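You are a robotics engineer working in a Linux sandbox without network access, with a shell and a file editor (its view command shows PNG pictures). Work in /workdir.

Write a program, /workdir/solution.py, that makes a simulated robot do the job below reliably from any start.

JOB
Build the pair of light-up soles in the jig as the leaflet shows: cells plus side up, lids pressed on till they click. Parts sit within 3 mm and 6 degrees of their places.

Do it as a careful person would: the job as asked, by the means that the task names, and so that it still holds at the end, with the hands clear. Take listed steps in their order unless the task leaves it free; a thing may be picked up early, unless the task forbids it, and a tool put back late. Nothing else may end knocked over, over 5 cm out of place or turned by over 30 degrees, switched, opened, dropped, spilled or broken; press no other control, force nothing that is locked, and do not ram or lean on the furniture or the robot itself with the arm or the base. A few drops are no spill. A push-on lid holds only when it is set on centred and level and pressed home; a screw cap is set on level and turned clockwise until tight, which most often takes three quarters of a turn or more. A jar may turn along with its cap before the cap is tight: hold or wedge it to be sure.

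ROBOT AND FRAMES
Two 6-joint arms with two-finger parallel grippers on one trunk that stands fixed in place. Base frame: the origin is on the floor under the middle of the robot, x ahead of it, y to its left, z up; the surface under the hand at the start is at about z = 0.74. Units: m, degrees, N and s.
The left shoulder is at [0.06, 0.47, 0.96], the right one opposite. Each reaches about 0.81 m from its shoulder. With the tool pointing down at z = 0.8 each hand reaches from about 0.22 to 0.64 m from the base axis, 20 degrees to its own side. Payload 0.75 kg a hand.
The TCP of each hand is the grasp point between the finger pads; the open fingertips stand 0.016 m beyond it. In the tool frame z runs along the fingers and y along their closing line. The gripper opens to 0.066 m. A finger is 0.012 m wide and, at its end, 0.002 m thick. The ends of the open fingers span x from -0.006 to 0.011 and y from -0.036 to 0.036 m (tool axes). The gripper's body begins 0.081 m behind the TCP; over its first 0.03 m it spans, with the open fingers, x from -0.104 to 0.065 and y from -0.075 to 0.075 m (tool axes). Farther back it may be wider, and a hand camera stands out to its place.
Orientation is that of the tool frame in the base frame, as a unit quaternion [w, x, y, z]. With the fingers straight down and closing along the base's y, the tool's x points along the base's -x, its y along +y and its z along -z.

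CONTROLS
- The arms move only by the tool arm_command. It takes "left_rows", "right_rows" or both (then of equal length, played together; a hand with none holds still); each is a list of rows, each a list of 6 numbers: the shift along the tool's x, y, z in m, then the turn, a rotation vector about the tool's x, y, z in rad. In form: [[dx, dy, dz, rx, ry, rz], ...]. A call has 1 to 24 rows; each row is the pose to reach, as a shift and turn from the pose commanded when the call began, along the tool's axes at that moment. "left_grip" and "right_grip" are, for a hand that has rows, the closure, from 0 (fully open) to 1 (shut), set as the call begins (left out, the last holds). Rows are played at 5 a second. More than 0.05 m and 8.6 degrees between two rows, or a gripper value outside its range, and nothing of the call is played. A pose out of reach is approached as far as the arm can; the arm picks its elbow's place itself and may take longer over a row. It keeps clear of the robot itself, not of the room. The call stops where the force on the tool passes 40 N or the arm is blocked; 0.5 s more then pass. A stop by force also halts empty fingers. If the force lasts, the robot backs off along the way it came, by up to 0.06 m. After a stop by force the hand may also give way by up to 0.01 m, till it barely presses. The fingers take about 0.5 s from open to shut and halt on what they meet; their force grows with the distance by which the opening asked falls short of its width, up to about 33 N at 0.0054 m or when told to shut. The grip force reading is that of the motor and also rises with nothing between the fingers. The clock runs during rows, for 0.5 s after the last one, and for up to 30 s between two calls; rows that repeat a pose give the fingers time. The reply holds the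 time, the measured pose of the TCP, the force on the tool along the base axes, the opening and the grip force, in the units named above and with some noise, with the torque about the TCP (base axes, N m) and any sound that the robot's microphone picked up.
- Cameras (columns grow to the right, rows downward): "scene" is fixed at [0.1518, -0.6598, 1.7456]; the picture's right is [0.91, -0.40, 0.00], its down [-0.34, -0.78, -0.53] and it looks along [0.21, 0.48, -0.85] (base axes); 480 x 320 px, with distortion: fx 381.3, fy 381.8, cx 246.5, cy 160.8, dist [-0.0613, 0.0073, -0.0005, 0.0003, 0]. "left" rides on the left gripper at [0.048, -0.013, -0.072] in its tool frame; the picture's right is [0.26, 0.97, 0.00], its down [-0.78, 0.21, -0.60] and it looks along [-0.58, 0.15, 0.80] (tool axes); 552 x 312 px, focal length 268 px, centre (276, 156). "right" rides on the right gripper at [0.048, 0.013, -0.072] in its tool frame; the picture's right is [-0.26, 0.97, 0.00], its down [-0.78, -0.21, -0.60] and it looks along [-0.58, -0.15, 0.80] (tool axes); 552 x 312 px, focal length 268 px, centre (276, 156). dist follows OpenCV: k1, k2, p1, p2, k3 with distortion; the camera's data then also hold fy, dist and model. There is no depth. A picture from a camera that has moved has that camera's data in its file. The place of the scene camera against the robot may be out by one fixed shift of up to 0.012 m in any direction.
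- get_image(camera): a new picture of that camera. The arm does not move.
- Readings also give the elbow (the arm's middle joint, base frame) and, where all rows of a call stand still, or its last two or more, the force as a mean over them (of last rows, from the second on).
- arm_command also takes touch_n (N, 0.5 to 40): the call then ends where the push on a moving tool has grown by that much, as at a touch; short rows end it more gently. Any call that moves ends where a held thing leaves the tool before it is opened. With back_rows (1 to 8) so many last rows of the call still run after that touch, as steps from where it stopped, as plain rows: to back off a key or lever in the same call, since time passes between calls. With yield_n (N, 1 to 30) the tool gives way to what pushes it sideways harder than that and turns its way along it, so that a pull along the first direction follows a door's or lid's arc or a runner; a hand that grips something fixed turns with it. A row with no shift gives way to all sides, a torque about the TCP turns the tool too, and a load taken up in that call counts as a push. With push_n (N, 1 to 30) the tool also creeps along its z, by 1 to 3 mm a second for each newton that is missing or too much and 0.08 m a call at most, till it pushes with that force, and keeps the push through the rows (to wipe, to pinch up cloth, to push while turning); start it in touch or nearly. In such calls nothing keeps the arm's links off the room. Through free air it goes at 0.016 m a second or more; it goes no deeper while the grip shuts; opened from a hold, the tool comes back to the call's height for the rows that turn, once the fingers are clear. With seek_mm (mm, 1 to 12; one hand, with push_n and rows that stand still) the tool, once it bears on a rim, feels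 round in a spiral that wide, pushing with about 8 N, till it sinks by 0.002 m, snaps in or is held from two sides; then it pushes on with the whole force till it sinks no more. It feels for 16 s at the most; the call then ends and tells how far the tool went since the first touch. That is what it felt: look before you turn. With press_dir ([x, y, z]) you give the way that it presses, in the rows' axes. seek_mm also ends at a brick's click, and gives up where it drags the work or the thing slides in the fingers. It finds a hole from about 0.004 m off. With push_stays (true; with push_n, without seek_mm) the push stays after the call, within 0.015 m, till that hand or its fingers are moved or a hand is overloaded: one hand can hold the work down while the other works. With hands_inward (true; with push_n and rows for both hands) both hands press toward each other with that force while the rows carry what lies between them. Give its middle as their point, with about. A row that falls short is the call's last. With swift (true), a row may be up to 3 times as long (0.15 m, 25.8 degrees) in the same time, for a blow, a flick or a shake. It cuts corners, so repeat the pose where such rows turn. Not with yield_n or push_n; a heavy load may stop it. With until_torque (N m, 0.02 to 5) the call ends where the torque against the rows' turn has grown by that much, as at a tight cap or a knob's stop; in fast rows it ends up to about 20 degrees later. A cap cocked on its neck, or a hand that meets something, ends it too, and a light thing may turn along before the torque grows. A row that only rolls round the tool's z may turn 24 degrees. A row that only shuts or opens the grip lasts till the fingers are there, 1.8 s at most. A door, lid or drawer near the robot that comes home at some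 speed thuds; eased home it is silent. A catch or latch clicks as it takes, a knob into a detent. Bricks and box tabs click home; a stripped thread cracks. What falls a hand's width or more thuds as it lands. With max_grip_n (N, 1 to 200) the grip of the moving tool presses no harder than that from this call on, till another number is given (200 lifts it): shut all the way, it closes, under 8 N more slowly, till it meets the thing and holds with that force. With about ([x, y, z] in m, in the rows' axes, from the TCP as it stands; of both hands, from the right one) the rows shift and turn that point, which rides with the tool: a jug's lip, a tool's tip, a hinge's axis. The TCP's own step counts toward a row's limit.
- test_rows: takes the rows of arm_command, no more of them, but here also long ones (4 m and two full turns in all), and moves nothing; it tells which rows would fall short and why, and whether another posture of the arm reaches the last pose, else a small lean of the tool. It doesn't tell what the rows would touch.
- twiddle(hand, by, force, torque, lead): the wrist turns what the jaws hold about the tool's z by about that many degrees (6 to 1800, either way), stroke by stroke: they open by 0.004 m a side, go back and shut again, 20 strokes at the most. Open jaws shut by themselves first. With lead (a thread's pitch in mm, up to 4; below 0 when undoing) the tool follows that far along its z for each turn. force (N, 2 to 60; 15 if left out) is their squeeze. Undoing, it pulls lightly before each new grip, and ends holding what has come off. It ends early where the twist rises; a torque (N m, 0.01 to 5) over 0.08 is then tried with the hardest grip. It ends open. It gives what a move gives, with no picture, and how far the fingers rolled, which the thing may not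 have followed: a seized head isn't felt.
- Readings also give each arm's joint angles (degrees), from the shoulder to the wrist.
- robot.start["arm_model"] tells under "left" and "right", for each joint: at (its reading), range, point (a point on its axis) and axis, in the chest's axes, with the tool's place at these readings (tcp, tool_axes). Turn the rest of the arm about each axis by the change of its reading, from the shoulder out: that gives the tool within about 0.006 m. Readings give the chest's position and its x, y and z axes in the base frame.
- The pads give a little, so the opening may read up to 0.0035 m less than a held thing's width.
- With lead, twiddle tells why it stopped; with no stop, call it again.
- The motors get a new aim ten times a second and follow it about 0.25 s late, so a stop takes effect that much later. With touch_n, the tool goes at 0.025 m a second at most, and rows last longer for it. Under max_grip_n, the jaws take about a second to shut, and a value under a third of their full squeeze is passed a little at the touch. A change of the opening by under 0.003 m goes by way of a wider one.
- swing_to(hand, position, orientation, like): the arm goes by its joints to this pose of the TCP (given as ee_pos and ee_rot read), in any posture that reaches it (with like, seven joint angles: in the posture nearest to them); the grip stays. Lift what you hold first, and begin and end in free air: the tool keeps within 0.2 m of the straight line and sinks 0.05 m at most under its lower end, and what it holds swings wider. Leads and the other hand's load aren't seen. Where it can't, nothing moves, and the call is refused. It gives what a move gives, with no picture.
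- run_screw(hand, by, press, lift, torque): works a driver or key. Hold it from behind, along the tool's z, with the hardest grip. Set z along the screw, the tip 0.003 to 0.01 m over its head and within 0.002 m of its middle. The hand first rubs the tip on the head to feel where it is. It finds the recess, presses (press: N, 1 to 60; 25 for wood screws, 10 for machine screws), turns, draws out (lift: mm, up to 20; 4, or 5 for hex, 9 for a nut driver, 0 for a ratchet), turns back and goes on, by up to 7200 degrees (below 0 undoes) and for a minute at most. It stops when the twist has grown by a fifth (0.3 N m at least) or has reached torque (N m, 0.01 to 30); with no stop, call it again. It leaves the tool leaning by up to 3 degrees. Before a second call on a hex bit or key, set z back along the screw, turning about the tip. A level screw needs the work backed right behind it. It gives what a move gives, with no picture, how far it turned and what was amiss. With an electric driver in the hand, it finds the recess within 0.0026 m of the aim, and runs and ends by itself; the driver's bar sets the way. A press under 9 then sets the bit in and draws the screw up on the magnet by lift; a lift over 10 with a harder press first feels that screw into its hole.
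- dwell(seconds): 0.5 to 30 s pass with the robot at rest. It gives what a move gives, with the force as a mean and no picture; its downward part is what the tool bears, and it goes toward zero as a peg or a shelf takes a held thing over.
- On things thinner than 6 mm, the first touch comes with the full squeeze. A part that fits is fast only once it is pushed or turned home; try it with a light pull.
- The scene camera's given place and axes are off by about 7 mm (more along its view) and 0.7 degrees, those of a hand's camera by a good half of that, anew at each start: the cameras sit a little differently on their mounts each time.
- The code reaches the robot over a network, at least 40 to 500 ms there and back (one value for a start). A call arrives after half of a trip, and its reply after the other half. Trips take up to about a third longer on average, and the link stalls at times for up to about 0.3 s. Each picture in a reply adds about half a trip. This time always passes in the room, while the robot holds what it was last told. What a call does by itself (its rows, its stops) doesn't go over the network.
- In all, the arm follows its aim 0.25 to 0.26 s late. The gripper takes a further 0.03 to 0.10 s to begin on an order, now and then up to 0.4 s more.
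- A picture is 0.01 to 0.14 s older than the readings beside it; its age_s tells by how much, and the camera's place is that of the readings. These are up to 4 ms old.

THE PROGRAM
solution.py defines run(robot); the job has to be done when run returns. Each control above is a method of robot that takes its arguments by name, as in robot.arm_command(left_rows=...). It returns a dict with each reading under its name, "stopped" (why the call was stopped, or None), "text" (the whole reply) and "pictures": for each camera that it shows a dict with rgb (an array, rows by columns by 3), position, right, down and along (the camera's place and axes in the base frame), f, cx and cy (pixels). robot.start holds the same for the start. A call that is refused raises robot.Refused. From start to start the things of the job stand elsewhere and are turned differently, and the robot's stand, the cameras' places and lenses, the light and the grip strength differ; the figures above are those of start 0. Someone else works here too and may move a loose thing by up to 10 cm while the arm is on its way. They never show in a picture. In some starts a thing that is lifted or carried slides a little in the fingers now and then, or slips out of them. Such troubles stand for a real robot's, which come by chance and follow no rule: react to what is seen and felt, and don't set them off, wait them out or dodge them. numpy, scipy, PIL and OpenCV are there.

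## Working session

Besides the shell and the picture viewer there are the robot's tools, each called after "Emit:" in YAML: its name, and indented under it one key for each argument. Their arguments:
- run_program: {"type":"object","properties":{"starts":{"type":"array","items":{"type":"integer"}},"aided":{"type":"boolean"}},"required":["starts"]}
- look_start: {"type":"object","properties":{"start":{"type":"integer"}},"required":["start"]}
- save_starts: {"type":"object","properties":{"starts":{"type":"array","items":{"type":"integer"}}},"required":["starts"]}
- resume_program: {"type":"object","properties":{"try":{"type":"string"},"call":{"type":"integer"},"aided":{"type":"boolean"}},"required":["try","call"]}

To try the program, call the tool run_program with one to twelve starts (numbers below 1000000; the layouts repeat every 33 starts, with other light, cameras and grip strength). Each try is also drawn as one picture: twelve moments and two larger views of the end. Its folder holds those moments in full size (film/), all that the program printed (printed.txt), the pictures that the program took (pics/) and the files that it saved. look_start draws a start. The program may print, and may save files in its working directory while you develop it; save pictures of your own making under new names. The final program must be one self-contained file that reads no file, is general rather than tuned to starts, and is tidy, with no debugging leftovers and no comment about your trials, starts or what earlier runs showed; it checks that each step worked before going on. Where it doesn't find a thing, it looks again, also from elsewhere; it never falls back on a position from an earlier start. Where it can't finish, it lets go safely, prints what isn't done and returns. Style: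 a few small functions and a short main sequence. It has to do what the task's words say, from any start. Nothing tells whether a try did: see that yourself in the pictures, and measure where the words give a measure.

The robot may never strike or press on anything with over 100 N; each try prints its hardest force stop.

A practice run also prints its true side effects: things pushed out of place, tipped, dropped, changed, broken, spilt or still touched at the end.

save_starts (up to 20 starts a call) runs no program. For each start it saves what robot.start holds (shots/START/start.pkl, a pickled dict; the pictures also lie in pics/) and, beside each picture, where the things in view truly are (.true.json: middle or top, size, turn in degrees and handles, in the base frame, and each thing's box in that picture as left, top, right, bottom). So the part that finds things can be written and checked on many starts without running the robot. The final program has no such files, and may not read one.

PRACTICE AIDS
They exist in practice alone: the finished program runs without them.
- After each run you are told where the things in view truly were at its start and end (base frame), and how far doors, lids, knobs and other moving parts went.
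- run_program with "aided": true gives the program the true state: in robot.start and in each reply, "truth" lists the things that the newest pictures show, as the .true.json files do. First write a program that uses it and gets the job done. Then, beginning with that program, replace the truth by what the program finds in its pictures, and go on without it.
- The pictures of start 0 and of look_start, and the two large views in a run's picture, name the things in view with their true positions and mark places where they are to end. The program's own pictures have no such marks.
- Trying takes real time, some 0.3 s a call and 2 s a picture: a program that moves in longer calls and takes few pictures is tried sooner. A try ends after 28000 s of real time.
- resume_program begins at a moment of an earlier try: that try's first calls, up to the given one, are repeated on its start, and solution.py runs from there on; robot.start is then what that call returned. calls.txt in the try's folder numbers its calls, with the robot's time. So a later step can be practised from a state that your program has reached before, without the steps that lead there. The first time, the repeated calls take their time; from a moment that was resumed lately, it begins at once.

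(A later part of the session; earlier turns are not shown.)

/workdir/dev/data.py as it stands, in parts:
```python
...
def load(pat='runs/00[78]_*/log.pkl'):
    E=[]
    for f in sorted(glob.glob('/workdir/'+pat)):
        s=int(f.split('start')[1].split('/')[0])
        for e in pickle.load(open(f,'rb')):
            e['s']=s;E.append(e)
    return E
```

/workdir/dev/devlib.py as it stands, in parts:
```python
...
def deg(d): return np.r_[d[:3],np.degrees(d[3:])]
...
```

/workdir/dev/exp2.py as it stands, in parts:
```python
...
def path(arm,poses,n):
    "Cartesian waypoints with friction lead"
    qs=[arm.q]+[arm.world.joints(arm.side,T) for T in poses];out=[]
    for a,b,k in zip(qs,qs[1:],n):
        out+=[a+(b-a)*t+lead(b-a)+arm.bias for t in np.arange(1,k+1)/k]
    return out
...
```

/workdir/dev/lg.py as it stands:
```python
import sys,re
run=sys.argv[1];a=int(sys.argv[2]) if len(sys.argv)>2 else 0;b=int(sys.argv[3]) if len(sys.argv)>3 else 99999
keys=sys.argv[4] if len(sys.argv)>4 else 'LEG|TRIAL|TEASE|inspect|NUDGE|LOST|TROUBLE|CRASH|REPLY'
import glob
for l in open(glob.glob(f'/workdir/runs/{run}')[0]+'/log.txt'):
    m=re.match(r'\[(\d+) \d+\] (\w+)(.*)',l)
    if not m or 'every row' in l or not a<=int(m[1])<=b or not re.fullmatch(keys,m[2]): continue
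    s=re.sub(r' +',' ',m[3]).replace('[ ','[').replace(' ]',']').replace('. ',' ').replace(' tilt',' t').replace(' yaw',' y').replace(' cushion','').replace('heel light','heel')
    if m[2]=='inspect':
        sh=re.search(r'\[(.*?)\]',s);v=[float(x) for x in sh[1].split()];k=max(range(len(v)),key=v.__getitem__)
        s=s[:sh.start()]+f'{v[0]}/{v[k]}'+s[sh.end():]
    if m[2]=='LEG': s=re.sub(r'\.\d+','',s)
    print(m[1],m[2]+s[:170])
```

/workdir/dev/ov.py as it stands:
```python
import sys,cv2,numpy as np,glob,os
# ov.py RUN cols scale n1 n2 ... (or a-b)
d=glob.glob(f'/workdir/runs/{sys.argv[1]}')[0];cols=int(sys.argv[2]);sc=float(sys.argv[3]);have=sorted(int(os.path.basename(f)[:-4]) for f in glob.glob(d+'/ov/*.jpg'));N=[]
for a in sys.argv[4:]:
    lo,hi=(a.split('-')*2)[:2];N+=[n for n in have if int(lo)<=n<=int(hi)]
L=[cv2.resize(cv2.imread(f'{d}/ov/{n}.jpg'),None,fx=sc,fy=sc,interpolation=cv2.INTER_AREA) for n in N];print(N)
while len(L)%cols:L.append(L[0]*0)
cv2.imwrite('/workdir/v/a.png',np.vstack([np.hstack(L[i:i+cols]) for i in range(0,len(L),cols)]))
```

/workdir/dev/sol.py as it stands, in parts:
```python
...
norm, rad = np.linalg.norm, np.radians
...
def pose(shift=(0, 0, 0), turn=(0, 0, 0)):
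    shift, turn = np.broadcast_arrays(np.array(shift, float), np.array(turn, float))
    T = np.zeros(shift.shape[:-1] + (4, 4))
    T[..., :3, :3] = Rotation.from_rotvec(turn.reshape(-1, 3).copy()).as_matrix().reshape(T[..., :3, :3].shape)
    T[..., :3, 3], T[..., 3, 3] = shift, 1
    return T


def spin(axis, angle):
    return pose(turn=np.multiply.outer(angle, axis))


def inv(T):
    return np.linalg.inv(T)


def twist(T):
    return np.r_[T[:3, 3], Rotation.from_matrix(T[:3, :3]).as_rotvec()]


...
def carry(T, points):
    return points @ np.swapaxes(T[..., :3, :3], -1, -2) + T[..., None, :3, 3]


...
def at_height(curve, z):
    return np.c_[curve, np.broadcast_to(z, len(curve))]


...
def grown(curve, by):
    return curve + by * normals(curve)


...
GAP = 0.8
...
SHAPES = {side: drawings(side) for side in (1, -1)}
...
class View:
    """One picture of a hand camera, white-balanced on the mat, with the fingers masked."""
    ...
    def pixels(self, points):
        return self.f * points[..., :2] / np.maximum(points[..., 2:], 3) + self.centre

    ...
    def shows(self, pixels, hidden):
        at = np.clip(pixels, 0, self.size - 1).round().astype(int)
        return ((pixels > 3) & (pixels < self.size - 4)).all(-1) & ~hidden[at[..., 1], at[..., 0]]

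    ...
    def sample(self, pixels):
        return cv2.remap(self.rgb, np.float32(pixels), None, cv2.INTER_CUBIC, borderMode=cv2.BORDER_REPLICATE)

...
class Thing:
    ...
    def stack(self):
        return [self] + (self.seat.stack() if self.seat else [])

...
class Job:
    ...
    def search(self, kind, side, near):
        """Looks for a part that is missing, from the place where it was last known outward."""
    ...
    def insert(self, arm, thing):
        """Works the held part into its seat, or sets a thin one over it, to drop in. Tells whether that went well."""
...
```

View /workdir/v/a.png

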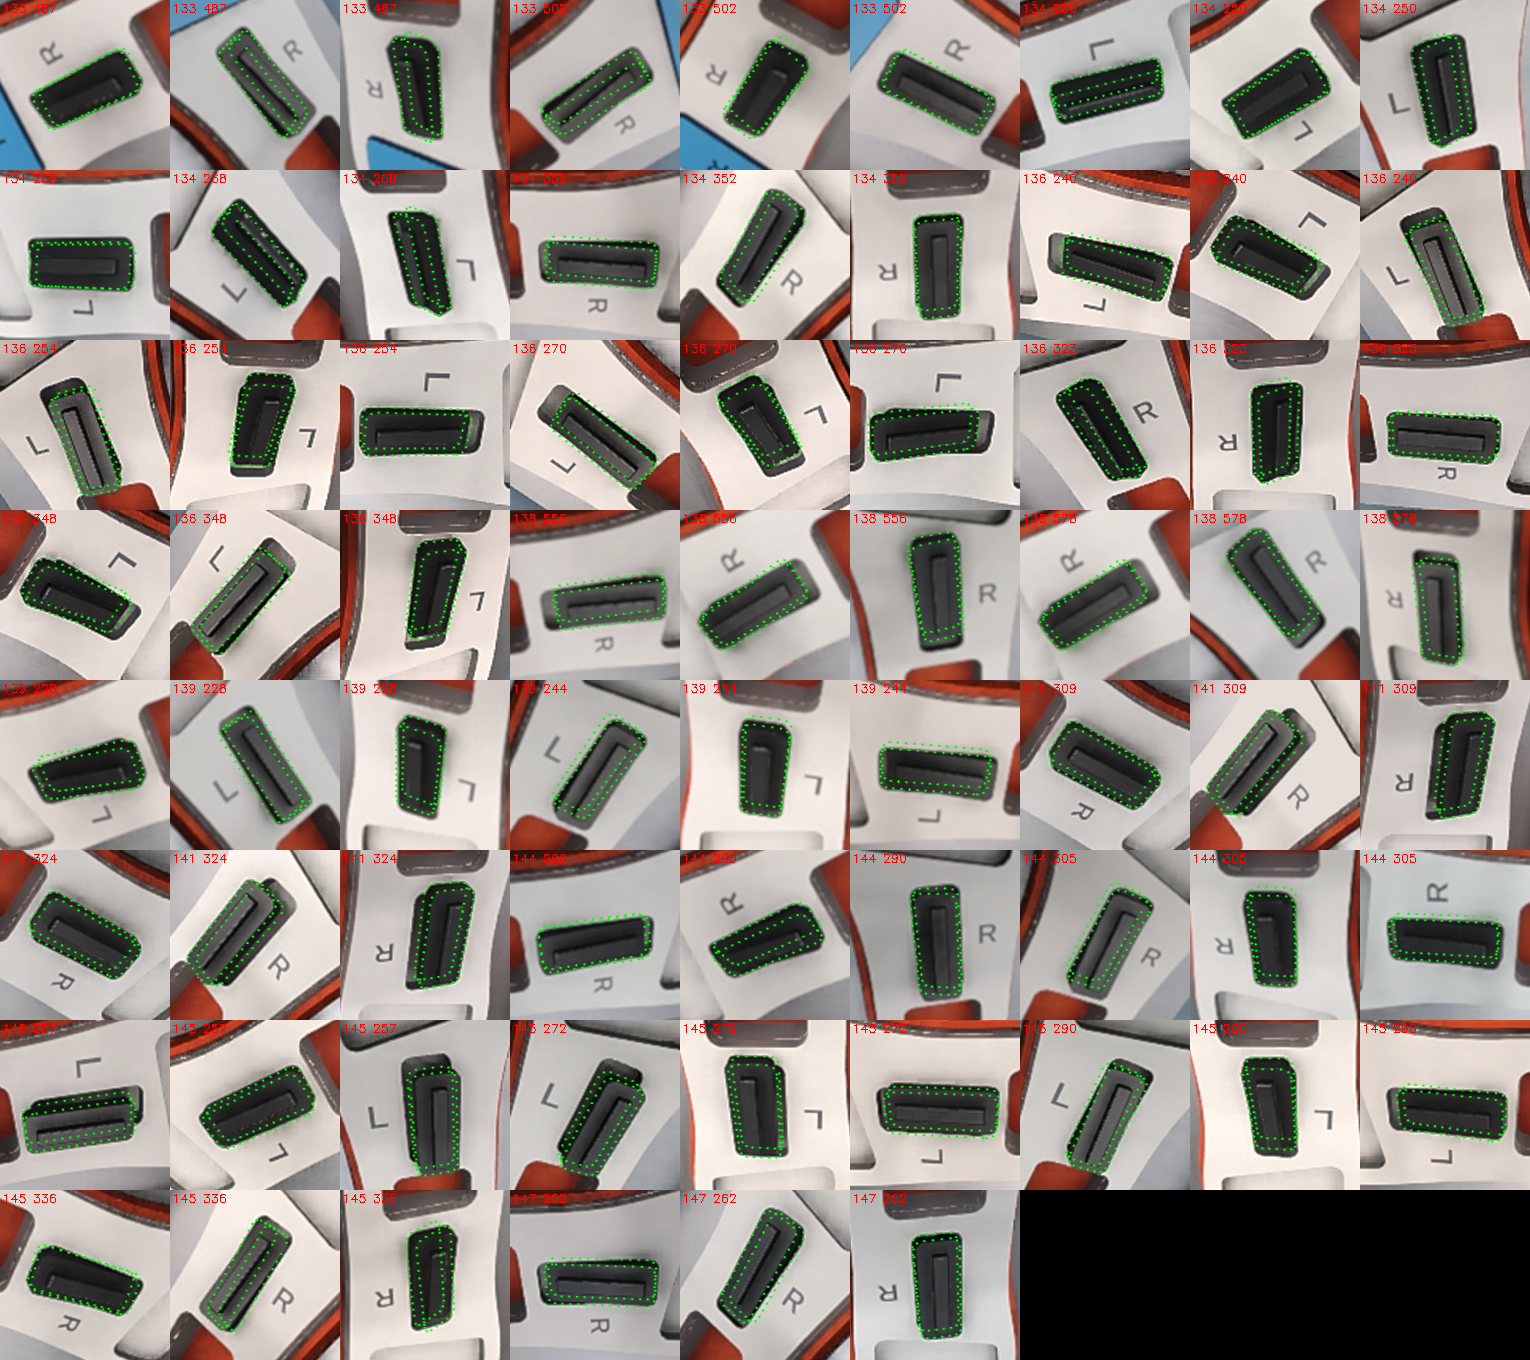

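```bash
cd /workdir; cat > dev/t21.py <<'E'
import sys,glob,re;sys.path.insert(0,'/workdir/dev')
from devlib import *
D=[o for f in sorted(glob.glob('runs/insp_03*_shank_*.gz')) for o in pickle.load(gzip.open(f))]
def perches(shape, depth):
    x, y, yaw = np.mgrid[-7.5:7.6:1.5, -9:9.1:1.5, -12:13:6].reshape(3, -1)
    found = [pose()[None], pose(np.c_[x, y, 0 * x + depth], np.outer(rad(yaw), Z))]
    out, aside, yaw = np.mgrid[0.5:8:1, -0.7:0.8:0.7, -2:3:2].reshape(3, -1)
    for way in np.r_[np.eye(3)[:2], -np.eye(3)[:2]]:
        half, hinge = (shape.rim @ way[:2]).max(), np.cross(way, Z)
        low = pose(np.outer(out, way) + np.outer(aside, hinge), np.outer(rad(yaw), Z)) @ pose(-half * way)
        found.append(low @ spin(hinge, np.arctan2(depth, 2 * half + GAP - out)) @ pose(half * way))
    return np.concatenate(found)
def jut(views,shape,goal,depth,h,shrink,margin,thr=0.55):
    poses=perches(shape,depth)
    body=np.vstack([at_height(grown(shape.rim,-shrink),z) for z in (0,h)])
    hulls=np.maximum(carry(poses,body),[-np.inf,-np.inf,depth])
    gains=np.zeros(len(poses))
    grid=np.stack(np.meshgrid(np.arange(-25,25,.25),np.arange(-38,38,.25)),-1)
    def inside(P):
        m=np.zeros(grid.shape[:2],np.uint8);cv2.fillConvexPoly(m,cv2.convexHull(np.int32(np.round((P-grid[0,0])*4))),1);return m
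    pocket=inside(grown(shape.rim,GAP+margin))>0
    for view in views:
        M=inv(view.camera)@goal;eye=inv(M)[:3,3]
        px=view.pixels(carry(M,at_height(grid.reshape(-1,2),depth))).reshape(grid.shape)
        light=view.sample(px)[...,1];use=view.shows(px,view.fingers)&~pocket
        worth=np.float32(np.clip((thr-light/np.percentile(light[use],70))*4,-1,1)*use)
        sh=eye[:2]+(hulls-eye)[...,:2]*(depth-eye[2])/(hulls-eye)[...,2:]
        gains+=[(worth*inside(s)).sum()/16 for s in sh]
    k=gains[1:].argmax()+1
    return poses[k],gains[k]/len(views),len(poses)
for o in D:
    o['v']=[]
    for p,cam,mount,width in o['views']:
        v=View(p,mount,width);v.camera=cam;o['v'].append(v)
shape=SHAPES[1]['shank']
if __name__=='__main__':
  for par in eval(sys.argv[1]):
    H,N=[],[];t0=time.process_time()
    for o in D:
        home='z24-33' in o['truth']
        if home and len(H)>=int(sys.argv[2]): continue
        T,g,n=jut(o['v'],shape,o['goal'],5.85,*par)
        (H if home else N).append(g)
        if len(sys.argv)>3 and not home:
            c=(o['goal']@T@pose(4.5*Z))[:3,3]-(o['goal']@pose(4.5*Z))[:3,3]
            print(o['run'][-3:],o['n'],'gain %.0f'%g,c,deg(twist(T))[3:],o['truth'])
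    print(par,'home',np.sort(H)[-4:],'not',np.sort(N)[:9],'sum %.0f'%sum(N),'%.0f s'%(time.process_time()-t0),n,flush=True)
E
python3 dev/t21.py "[(4,0,.3),(4.5,0,.3),(5,0,.3),(5.5,0,.3)]" 8 > /tmp/a & python3 dev/t21.py "[(4,.3,.3),(4.5,.3,.3),(5,.3,.3),(5.5,.3,.3)]" 8; wait; cat /tmp/a
```

```text
(4, 0.3, 0.3) home [-0.2 -0.2 -0.1 -0.1] not [12.6 12.8 15.6 16.6 16.8 22.5 24.  37.6 38.2] sum 1388 15 s 1004
(4.5, 0.3, 0.3) home [-0.9 -0.8 -0.7 -0.7] not [13.7 14.2 17.  17.9 18.2 24.  25.5 38.9 40. ] sum 1447 13 s 1004
(5, 0.3, 0.3) home [-2.4 -2.  -1.8 -1.8] not [13.6 14.8 18.1 18.4 19.8 24.2 26.6 38.4 41.9] sum 1503 14 s 1004
(5.5, 0.3, 0.3) home [-4.1 -3.5 -3.5 -3.5] not [11.7 12.6 16.1 16.3 19.7 23.1 25.8 41.1 42.6] sum 1500 14 s 1004
(4, 0, 0.3) home [-1.  -1.  -1.  -0.8] not [13.9 14.3 18.1 18.6 19.2 23.2 24.1 37.5 39.6] sum 1421 15 s 1004
(4.5, 0, 0.3) home [-2.7 -2.3 -2.3 -2.1] not [13.5 13.8 18.4 18.9 20.  23.8 25.4 39.2 43.7] sum 1468 14 s 1004
(5, 0, 0.3) home [-7.7 -6.4 -4.8 -4.8] not [11.5 11.8 16.2 16.8 19.2 23.5 24.8 38.8 46.4] sum 1466 15 s 1004
(5.5, 0, 0.3) home [-10.5  -9.1  -7.4  -7.1] not [ 7.2  7.5 11.6 12.1 16.  20.5 21.9 35.7 47. ] sum 1402 15 s 1004
```

```bash
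cd /workdir; python3 dev/t21.py "[(5,.2,.1),(5,0.2,0.5)]" 99 > /tmp/a & python3 dev/t21.py "[(5,.2,.3)]" 99 v; wait; cat /tmp/a; python3 dev/lg.py 031_start133 440 510;  python3 dev/lg.py 031_start138 60 345
```

```text
133 487 gain 18 [-1.6  0.   3. ] [-8.7 -0.2  2. ] <420 73 z24-39 yaw92 tilt9>
133 502 gain 18 [-1.6  0.   3. ] [-8.7 -0.2  2. ] <420 74 z24-39 yaw92 tilt9>
134 250 gain 62 [-0.   1.8  3. ] [ 0.  25.4  0. ] <423 -22 z23-39 yaw-90 tilt29>
134 268 gain 61 [-0.   1.8  3. ] [ 0.  25.4  0. ] <423 -22 z23-39 yaw-90 tilt29>
134 352 gain 60 [ 2.5 -0.   3.1] [-9.  -0.2  2. ] <424 -126 z24-39 yaw-89 tilt9>
136 240 gain 72 [-5.4 -0.7  3.3] [-9.7  0.2 -2. ] <417 -24 z24-40 yaw-91 tilt10>
136 254 gain 64 [-4.5  0.7  3.2] [-9.5  0.   0. ] <417 -23 z24-40 yaw-92 tilt10>
136 270 gain 72 [-4.5 -0.7  3.2] [-9.5 -0.2  2. ] <417 -25 z24-40 yaw-87 tilt10>
136 323 gain 42 [-0.6 -0.2  2.7] [ 0.4 22.2 -2. ] <422 -128 z23-39 yaw-92 tilt26>
136 348 gain 69 [-5.4 -0.7  3.3] [-9.7 -0.2  2. ] <417 -25 z24-40 yaw-87 tilt10>
138 556 gain 69 [4.5 0.  3.2] [9.5 0.2 2. ] <476 23 z24-40 yaw-89 tilt10>
138 578 gain 91 [4.5 0.  3.2] [9.5 0.2 2. ] <476 23 z24-40 yaw-89 tilt10>
139 228 gain 25 [-2.6  0.6  3. ] [ 9.  -0.2 -2. ] <470 126 z24-39 yaw-92 tilt9>
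139 244 gain 13 [-1.6  0.   3. ] [8.7 0.2 2. ] <471 125 z24-39 yaw-90 tilt9>
141 309 gain 166 [-4.5  3.   5.9] [0. 0. 0.] <417 -24 z30-39 yaw91 tilt0>
141 324 gain 172 [-4.5  3.   5.9] [0. 0. 0.] <417 -24 z30-39 yaw91 tilt0>
144 290 gain 25 [-1.6  0.7  3. ] [-8.7  0.   0. ] <470 23 z24-39 yaw-92 tilt9>
144 305 gain 14 [-1.6  0.   3. ] [-8.7 -0.2  2. ] <470 22 z24-39 yaw-90 tilt9>
145 257 gain 117 [-4.4 -3.1  5.8] [0. 0. 0.] <468 25 z30-39 yaw-91 tilt0>
145 272 gain 146 [-4.4 -3.1  5.8] [0. 0. 0.] <468 24 z30-39 yaw-91 tilt0>
145 290 gain 42 [-3.5 -0.   3.1] [9.2 0.2 2. ] <469 28 z24-39 yaw-88 tilt10>
145 336 gain 21 [-1.6 -0.7  3. ] [-8.7  0.   0. ] <470 -76 z24-39 yaw-89 tilt9>
147 262 gain 62 [2.5 0.8 3.1] [-9.   0.2 -2. ] <425 -125 z24-39 yaw89 tilt9>
(5, 0.2, 0.3) home [-1.5 -1.5 -1.4 -0.8] not [13.4 14.4 18.  18.2 20.9 25.  25.3 42.1 42.2] sum 1500 28 s 1004
(5, 0.2, 0.1) home [-2.8 -2.8 -2.1 -2.1] not [16.3 17.3 20.7 20.7 23.6 28.  28.4 44.5 45.7] sum 1571 26 s 1004
(5, 0.2, 0.5) home [-0.5 -0.4 -0.4 -0.4] not [10.4 10.9 13.2 15.  15.3 20.  20.8 34.5 36.9] sum 1352 23 s 1004
445 LEG shank -1 1 True 39 -0 [422 71 764] cost 0
463 TRIAL shank no proud 4.3 depth 5.9 lift 3.4 [0.3 1.9 4.2 0.1 -0.2 -0.] <421 73 z29-38 y91 t1> unlevelled
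470 TRIAL shank no proud 4.2 depth 5.9 lift 3.4 [0.2 2 4.1 0.2 -0.3 -0.1] <421 73 z29-38 y91 t1> unlevelled
477 TRIAL shank OK proud 5.0 depth 5.9 lift 3.3 [0.4 0.3 5 0.1 0 -0.3] <419 73 z30-39 y90 t0> unlevelled
487 inspect shank 8.2/8.2 [0.3 -0.1 1.9 -5.4 0.8 0.9] proud 3.88 <420 73 z24-39 y92 t9>
494 NUDGE shank [-0 -1 0.] 0.49 4.87 0
502 inspect shank 8.1/8.1 [-0.2 -0 0.9 -2.9 0.8 -0.1] proud 2.03 <420 74 z24-39 y92 t9>
502 LEG heel 1 1 True 30 -0 [379 175 751] cost 0
77 LEG outsole 1 1 True 62 6 [482 127 747] cost 0
107 TRIAL outsole no proud 4.0 depth 4.9 lift 2.9 [-0.9 -0.5 3.4 -0.4 0 0.3] <484 128 z11-27 y-90 t0> 
118 TRIAL outsole no proud 4.0 depth 4.9 lift 2.9 [-1.1 -0.5 3.5 -0.3 0.1 0.3] <484 128 z11-26 y-90 t0> 
129 TRIAL outsole no proud 4.1 depth 4.9 lift 2.9 [-0.9 -0.4 3.4 -0.3 0.2 0.6] <484 128 z11-26 y-89 t0> 
140 TRIAL outsole no proud 4.3 depth 4.9 lift 2.9 [-0.4 0.1 3.3 -0.5 0.1 0.7] <485 128 z11-27 y-89 t0> 
150 LEG outsole 1 1 True 62 6 [482 127 747] cost 0
176 TRIAL outsole OK proud 2.0 depth 4.9 lift 0.3 [-0.6 -0.1 1.4 0.3 0.4 0.3] <484 128 z9-24 y-90 t0> 
188 inspect outsole 8.7/8.7 [-0.3 -0.2 -0.2 -0 -0.1 0.3] proud -0.07 <484 128 z8-22 y-90 t0>
188 LEG outsole -1 -1 False 2 12 [360 -365 740.] cost 3
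230 LEG outsole -1 -1 True 61 12 [483 23 747] cost 1
256 TRIAL outsole no proud 4.0 depth 4.9 lift 3.3 [-1 0.1 3.6 0.2 0.2 -0.7] <485 24 z11-26 y-91 t0> 
267 TRIAL outsole no proud 4.3 depth 4.9 lift 3.4 [-0.1 -0.5 4.1 0.1 -0.1 -0.4] <485 23 z12-27 y-90 t0> 
278 TRIAL outsole no proud 4.1 depth 4.9 lift 3.4 [-0.1 -0.2 3.9 -0.1 -0.1 -0.3] <485 23 z11-27 y-90 t1> 
289 TRIAL outsole no proud 4.3 depth 4.9 lift 3.4 [-0.3 -0.5 4.2 0.1 0.1 -0.3] <485 23 z12-27 y-90 t1> 
299 LEG outsole -1 -1 True 2 -6 [483 22 747] cost 2
326 TRIAL outsole OK proud -0.0 depth 4.9 lift 0.5 [-0.7 0.9 -0.1 0 0 0.1] <485 23 z8-22 y-90 t0> 
339 inspect outsole 9.6/9.6 [-0.7 0.3 -0.1 0 0.2 0.1] proud 0.06 <485 23 z8-22 y-90 t0>
339 LEG midsole 1 -1 False 55 6 [320 -40 740.] cost 2
```

```bash
cd /workdir; python3 - <<'E'
import glob,re,collections
import numpy as np
home={'outsole':(8,22),'midsole':(12,30),'ball cushion':(24,33),'toe cushion':(24,33),'shank':(24,33),'heel light':(12,29),'cell':(21,24),'lid':(25,35)}
S=collections.defaultdict(list)
for f in sorted(glob.glob('runs/0[123]*_start*/log.txt')):
    if int(f[5:8])<19: continue
    for l in open(f):
        m=re.search(r'^\[(\d+).*inspect ([a-z ]+) \[(.*?)\].*proud (\S+) <.*z(\d+)-(\d+).*tilt(\d+)',l)
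        if m and m[4]!='None':
            v=np.array(m[3].split(),float);ok=int(m[6])<=home[m[2]][1]+1 and int(m[5])>=home[m[2]][0]-1
            S[m[2],ok].append((float(m[4]),v.max(),f[5:-8],m[1],l[l.index('<'):-1]))
for k,v in sorted(S.items()):
    v.sort();print(k,len(v),'proud',np.percentile([x[0] for x in v],[0,5,50,95,100]).round(1),'share',np.percentile([x[1] for x in v],[0,5,50]).round(1))
    if not k[1] and k[0]!='shank':
        for x in v[:4]: print('    ',x)
E
```

```text
('ball cushion', False) 7 proud [ 3.9  4.   4.6 12.7 16.1] share [7.4 7.6 9.3]
     (3.86, np.float64(8.5), '031_start133', '238', '<467 177 z24-37 yaw-90 tilt5>')
     (4.3, np.float64(9.6), '031_start142', '385', '<565 78 z24-37 yaw-89 tilt5>')
     (4.41, np.float64(9.6), '022_start16', '297', '<517 -76 z24-38 yaw-90 tilt5>')
     (4.56, np.float64(7.4), '023_start30', '467', '<467 -28 z22-39 yaw-91 tilt11>')
('ball cushion', True) 171 proud [-1.2 -0.4 -0.1  0.2  0.6] share [8.  8.8 9.4]
('cell', True) 148 proud [-0.4 -0.3  0.   2.5  5.2] share [5.9 8.1 9.5]
('heel light', True) 147 proud [0.4 0.8 1.4 1.9 2.2] share [7.  7.5 8.1]
('lid', False) 10 proud [1.9 2.  2.3 2.4 2.5] share [8.  8.1 8.4]
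     (1.92, np.float64(8.5), '024_start34', '840', '<379 177 z27-37 yaw-21 tilt0>')
     (2.09, np.float64(8.4), '024_start34', '993', '<375 178 z27-37 yaw-28 tilt0>')
     (2.14, np.float64(8.4), '024_start34', '960', '<375 177 z27-37 yaw-54 tilt0>')
     (2.14, np.float64(8.7), '024_start34', '873', '<375 177 z27-37 yaw-27 tilt0>')
('lid', True) 74 proud [0.2 0.3 1.5 1.9 2. ] share [6.6 8.1 8.5]
('midsole', False) 1 proud [8.3 8.3 8.3 8.3 8.3] share [9.3 9.3 9.3]
     (8.26, np.float64(9.3), '029_start87', '181', '<436 28 z12-39 yaw-90 tilt3>')
('midsole', True) 163 proud [-0.3 -0.2  0.   0.3  0.7] share [7.8 9.3 9.6]
('outsole', False) 4 proud [2.8 2.8 3.  3.2 3.2] share [8.6 8.6 9.1]
     (2.8, np.float64(9.5), '022_start4', '89', '<435 -23 z8-25 yaw-90 tilt1>')
     (2.87, np.float64(9.6), '022_start4', '106', '<435 -23 z8-25 yaw-90 tilt1>')
     (3.03, np.float64(8.6), '029_start73', '128', '<484 128 z8-26 yaw-89 tilt1>')
     (3.23, np.float64(8.7), '029_start73', '105', '<485 127 z7-25 yaw-90 tilt2>')
('outsole', True) 163 proud [-0.2 -0.1  0.   0.3  0.6] share [7.3 8.6 9.5]
('shank', False) 34 proud [0.2 1.4 3.4 6.3 6.4] share [6.5 6.8 7.8]
('shank', True) 196 proud [-0.1  0.1  0.3  0.6  1.3] share [8.8 9.3 9.7]
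('toe cushion', False) 19 proud [3.9 4.  5.3 6.5 7. ] share [8.4 8.8 9.3]
     (3.93, np.float64(9.5), '022_start15', '336', '<503 -21 z22-38 yaw-88 tilt9>')
     (4.06, np.float64(9.3), '026_start83', '360', '<503 79 z24-38 yaw-89 tilt5>')
     (4.26, np.float64(9.5), '026_start78', '453', '<552 24 z23-38 yaw-89 tilt6>')
     (4.39, np.float64(9.4), '019_start22', '495', '<552 124 z23-38 yaw-90 tilt6>')
('toe cushion', True) 171 proud [-0.8 -0.4 -0.2  0.2  0.5] share [7.9 9.1 9.5]
```

```bash
cd /workdir; python3 dev/lg.py 031_start138 0 108 'MOUNT|miss|width|follow|glide|TRIAL|hook' | cut -c1-150; python3 dev/lg.py 031_start138 150 177 'MOUNT|miss|width|follow|glide|TRIAL|hook' | cut -c1-150; grep -n dwell runs/030_start1*/calls.txt | head -20; python3 dev/ov.py 031_start138 3 0.45 84-107
```

```text
30 MOUNT 1.00 [-0.2 0.5 -9.6 0.1 0 0.1]
60 MOUNT 1.00 [2.4 -3.1 -10 -0.1 -0 0.2]
84 glide [405.3 249.2 790.1] err [2.3 -1.5 2.3 -0.2 -0.7 -0.3]
87 glide [405.3 249.2 762.1] err [2.9 -1.4 10.3 -0.3 -0.9 0.3]
87 miss [3.9 2.3 -9.9] 10.34
91 glide [403.4 250.2 761.8] err [-0.6 0 -0.9 -0.1 -0.2 -0.1]
91 miss [-2.2 -1.4 0.9] -1.16
94 width 61.70 62.26 <448 258 z0-14 y-79 t0>
97 follow 1 [93 81.5 75.7] [-0.1 0 -0 0.4 0.1 0.1]
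100 follow 1 [90 78.8 72.7] [-0.1 0 0.1 0.6 0.1 0.]
101 glide [437.6 127.9 796.1] err [-1.6 0.8 -1.9 0.5 0.2 0.]
103 follow 1 [96.1 84.2 78.2] [-0.1 0.1 0.1 0.6 0 0.]
104 glide [437.6 127.9 772.1] err [1.6 -0.3 1.4 -0.2 -0.2 0.1]
104 hook [-0 -1 0.] [0.3 4.1 12.1 6.2 -0.2 0.1]
107 follow 1 [97.8 85.9 79.9] [-0.1 0.1 0.1 0.6 -0.5 -0.]
107 TRIAL outsole no proud 4.0 depth 4.9 lift 2.9 [-0.9 -0.5 3.4 -0.4 0 0.3] <484 128 z11-27 y-90 t0> 
157 glide [449.2 254.2 790.3] err [1.7 -0.2 0.3 -0 0.2 0.1]
160 glide [449.1 254.2 762.2] err [1.1 -0.9 0.6 -0.3 -0 0.3]
160 miss [-0.8 -1.3 -0.6] 0.56
163 width 61.80 62.26 <483 259 z0-14 y-80 t0>
166 follow 1 [94.7 82.7 76.7] [0 0 0.1 0.2 -0 -0.]
169 follow 1 [92.9 81.3 75.3] [-0.1 0 0.1 0.1 0.1 0.]
170 glide [451.7 128 799.6] err [-1.7 -1.6 -0.8 -0.1 0.2 -0.]
172 follow 1 [93.4 81.2 75.4] [0 0 0.2 0.2 -0 -0.]
173 glide [451.8 128 775.7] err [0.8 -1.1 1.4 -0 -0.3 -0.]
173 hook [-0 -1 0.] [1.1 3.4 12.1 6.3 -0 -0.]
176 follow 1 [93.9 82.2 76.2] [0 0 0.2 0.1 -0.1 -0.]
176 TRIAL outsole OK proud 2.0 depth 4.9 lift 0.3 [-0.6 -0.1 1.4 0.3 0.4 0.3] <484 128 z9-24 y-90 t0> 
runs/030_start133/calls.txt:688:688 1119.4 s dwell
runs/030_start142/calls.txt:828:828 1407.6 s dwell
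runs/030_start142/calls.txt:862:862 1474.4 s dwell
runs/030_start142/calls.txt:989:989 1708.2 s dwell
runs/030_start144/calls.txt:166:166 279.3 s dwell
runs/030_start148/calls.txt:173:173 300.6 s dwell
runs/030_start148/calls.txt:198:198 341.9 s dwell
[86, 90, 94, 97, 100, 103, 107]
```

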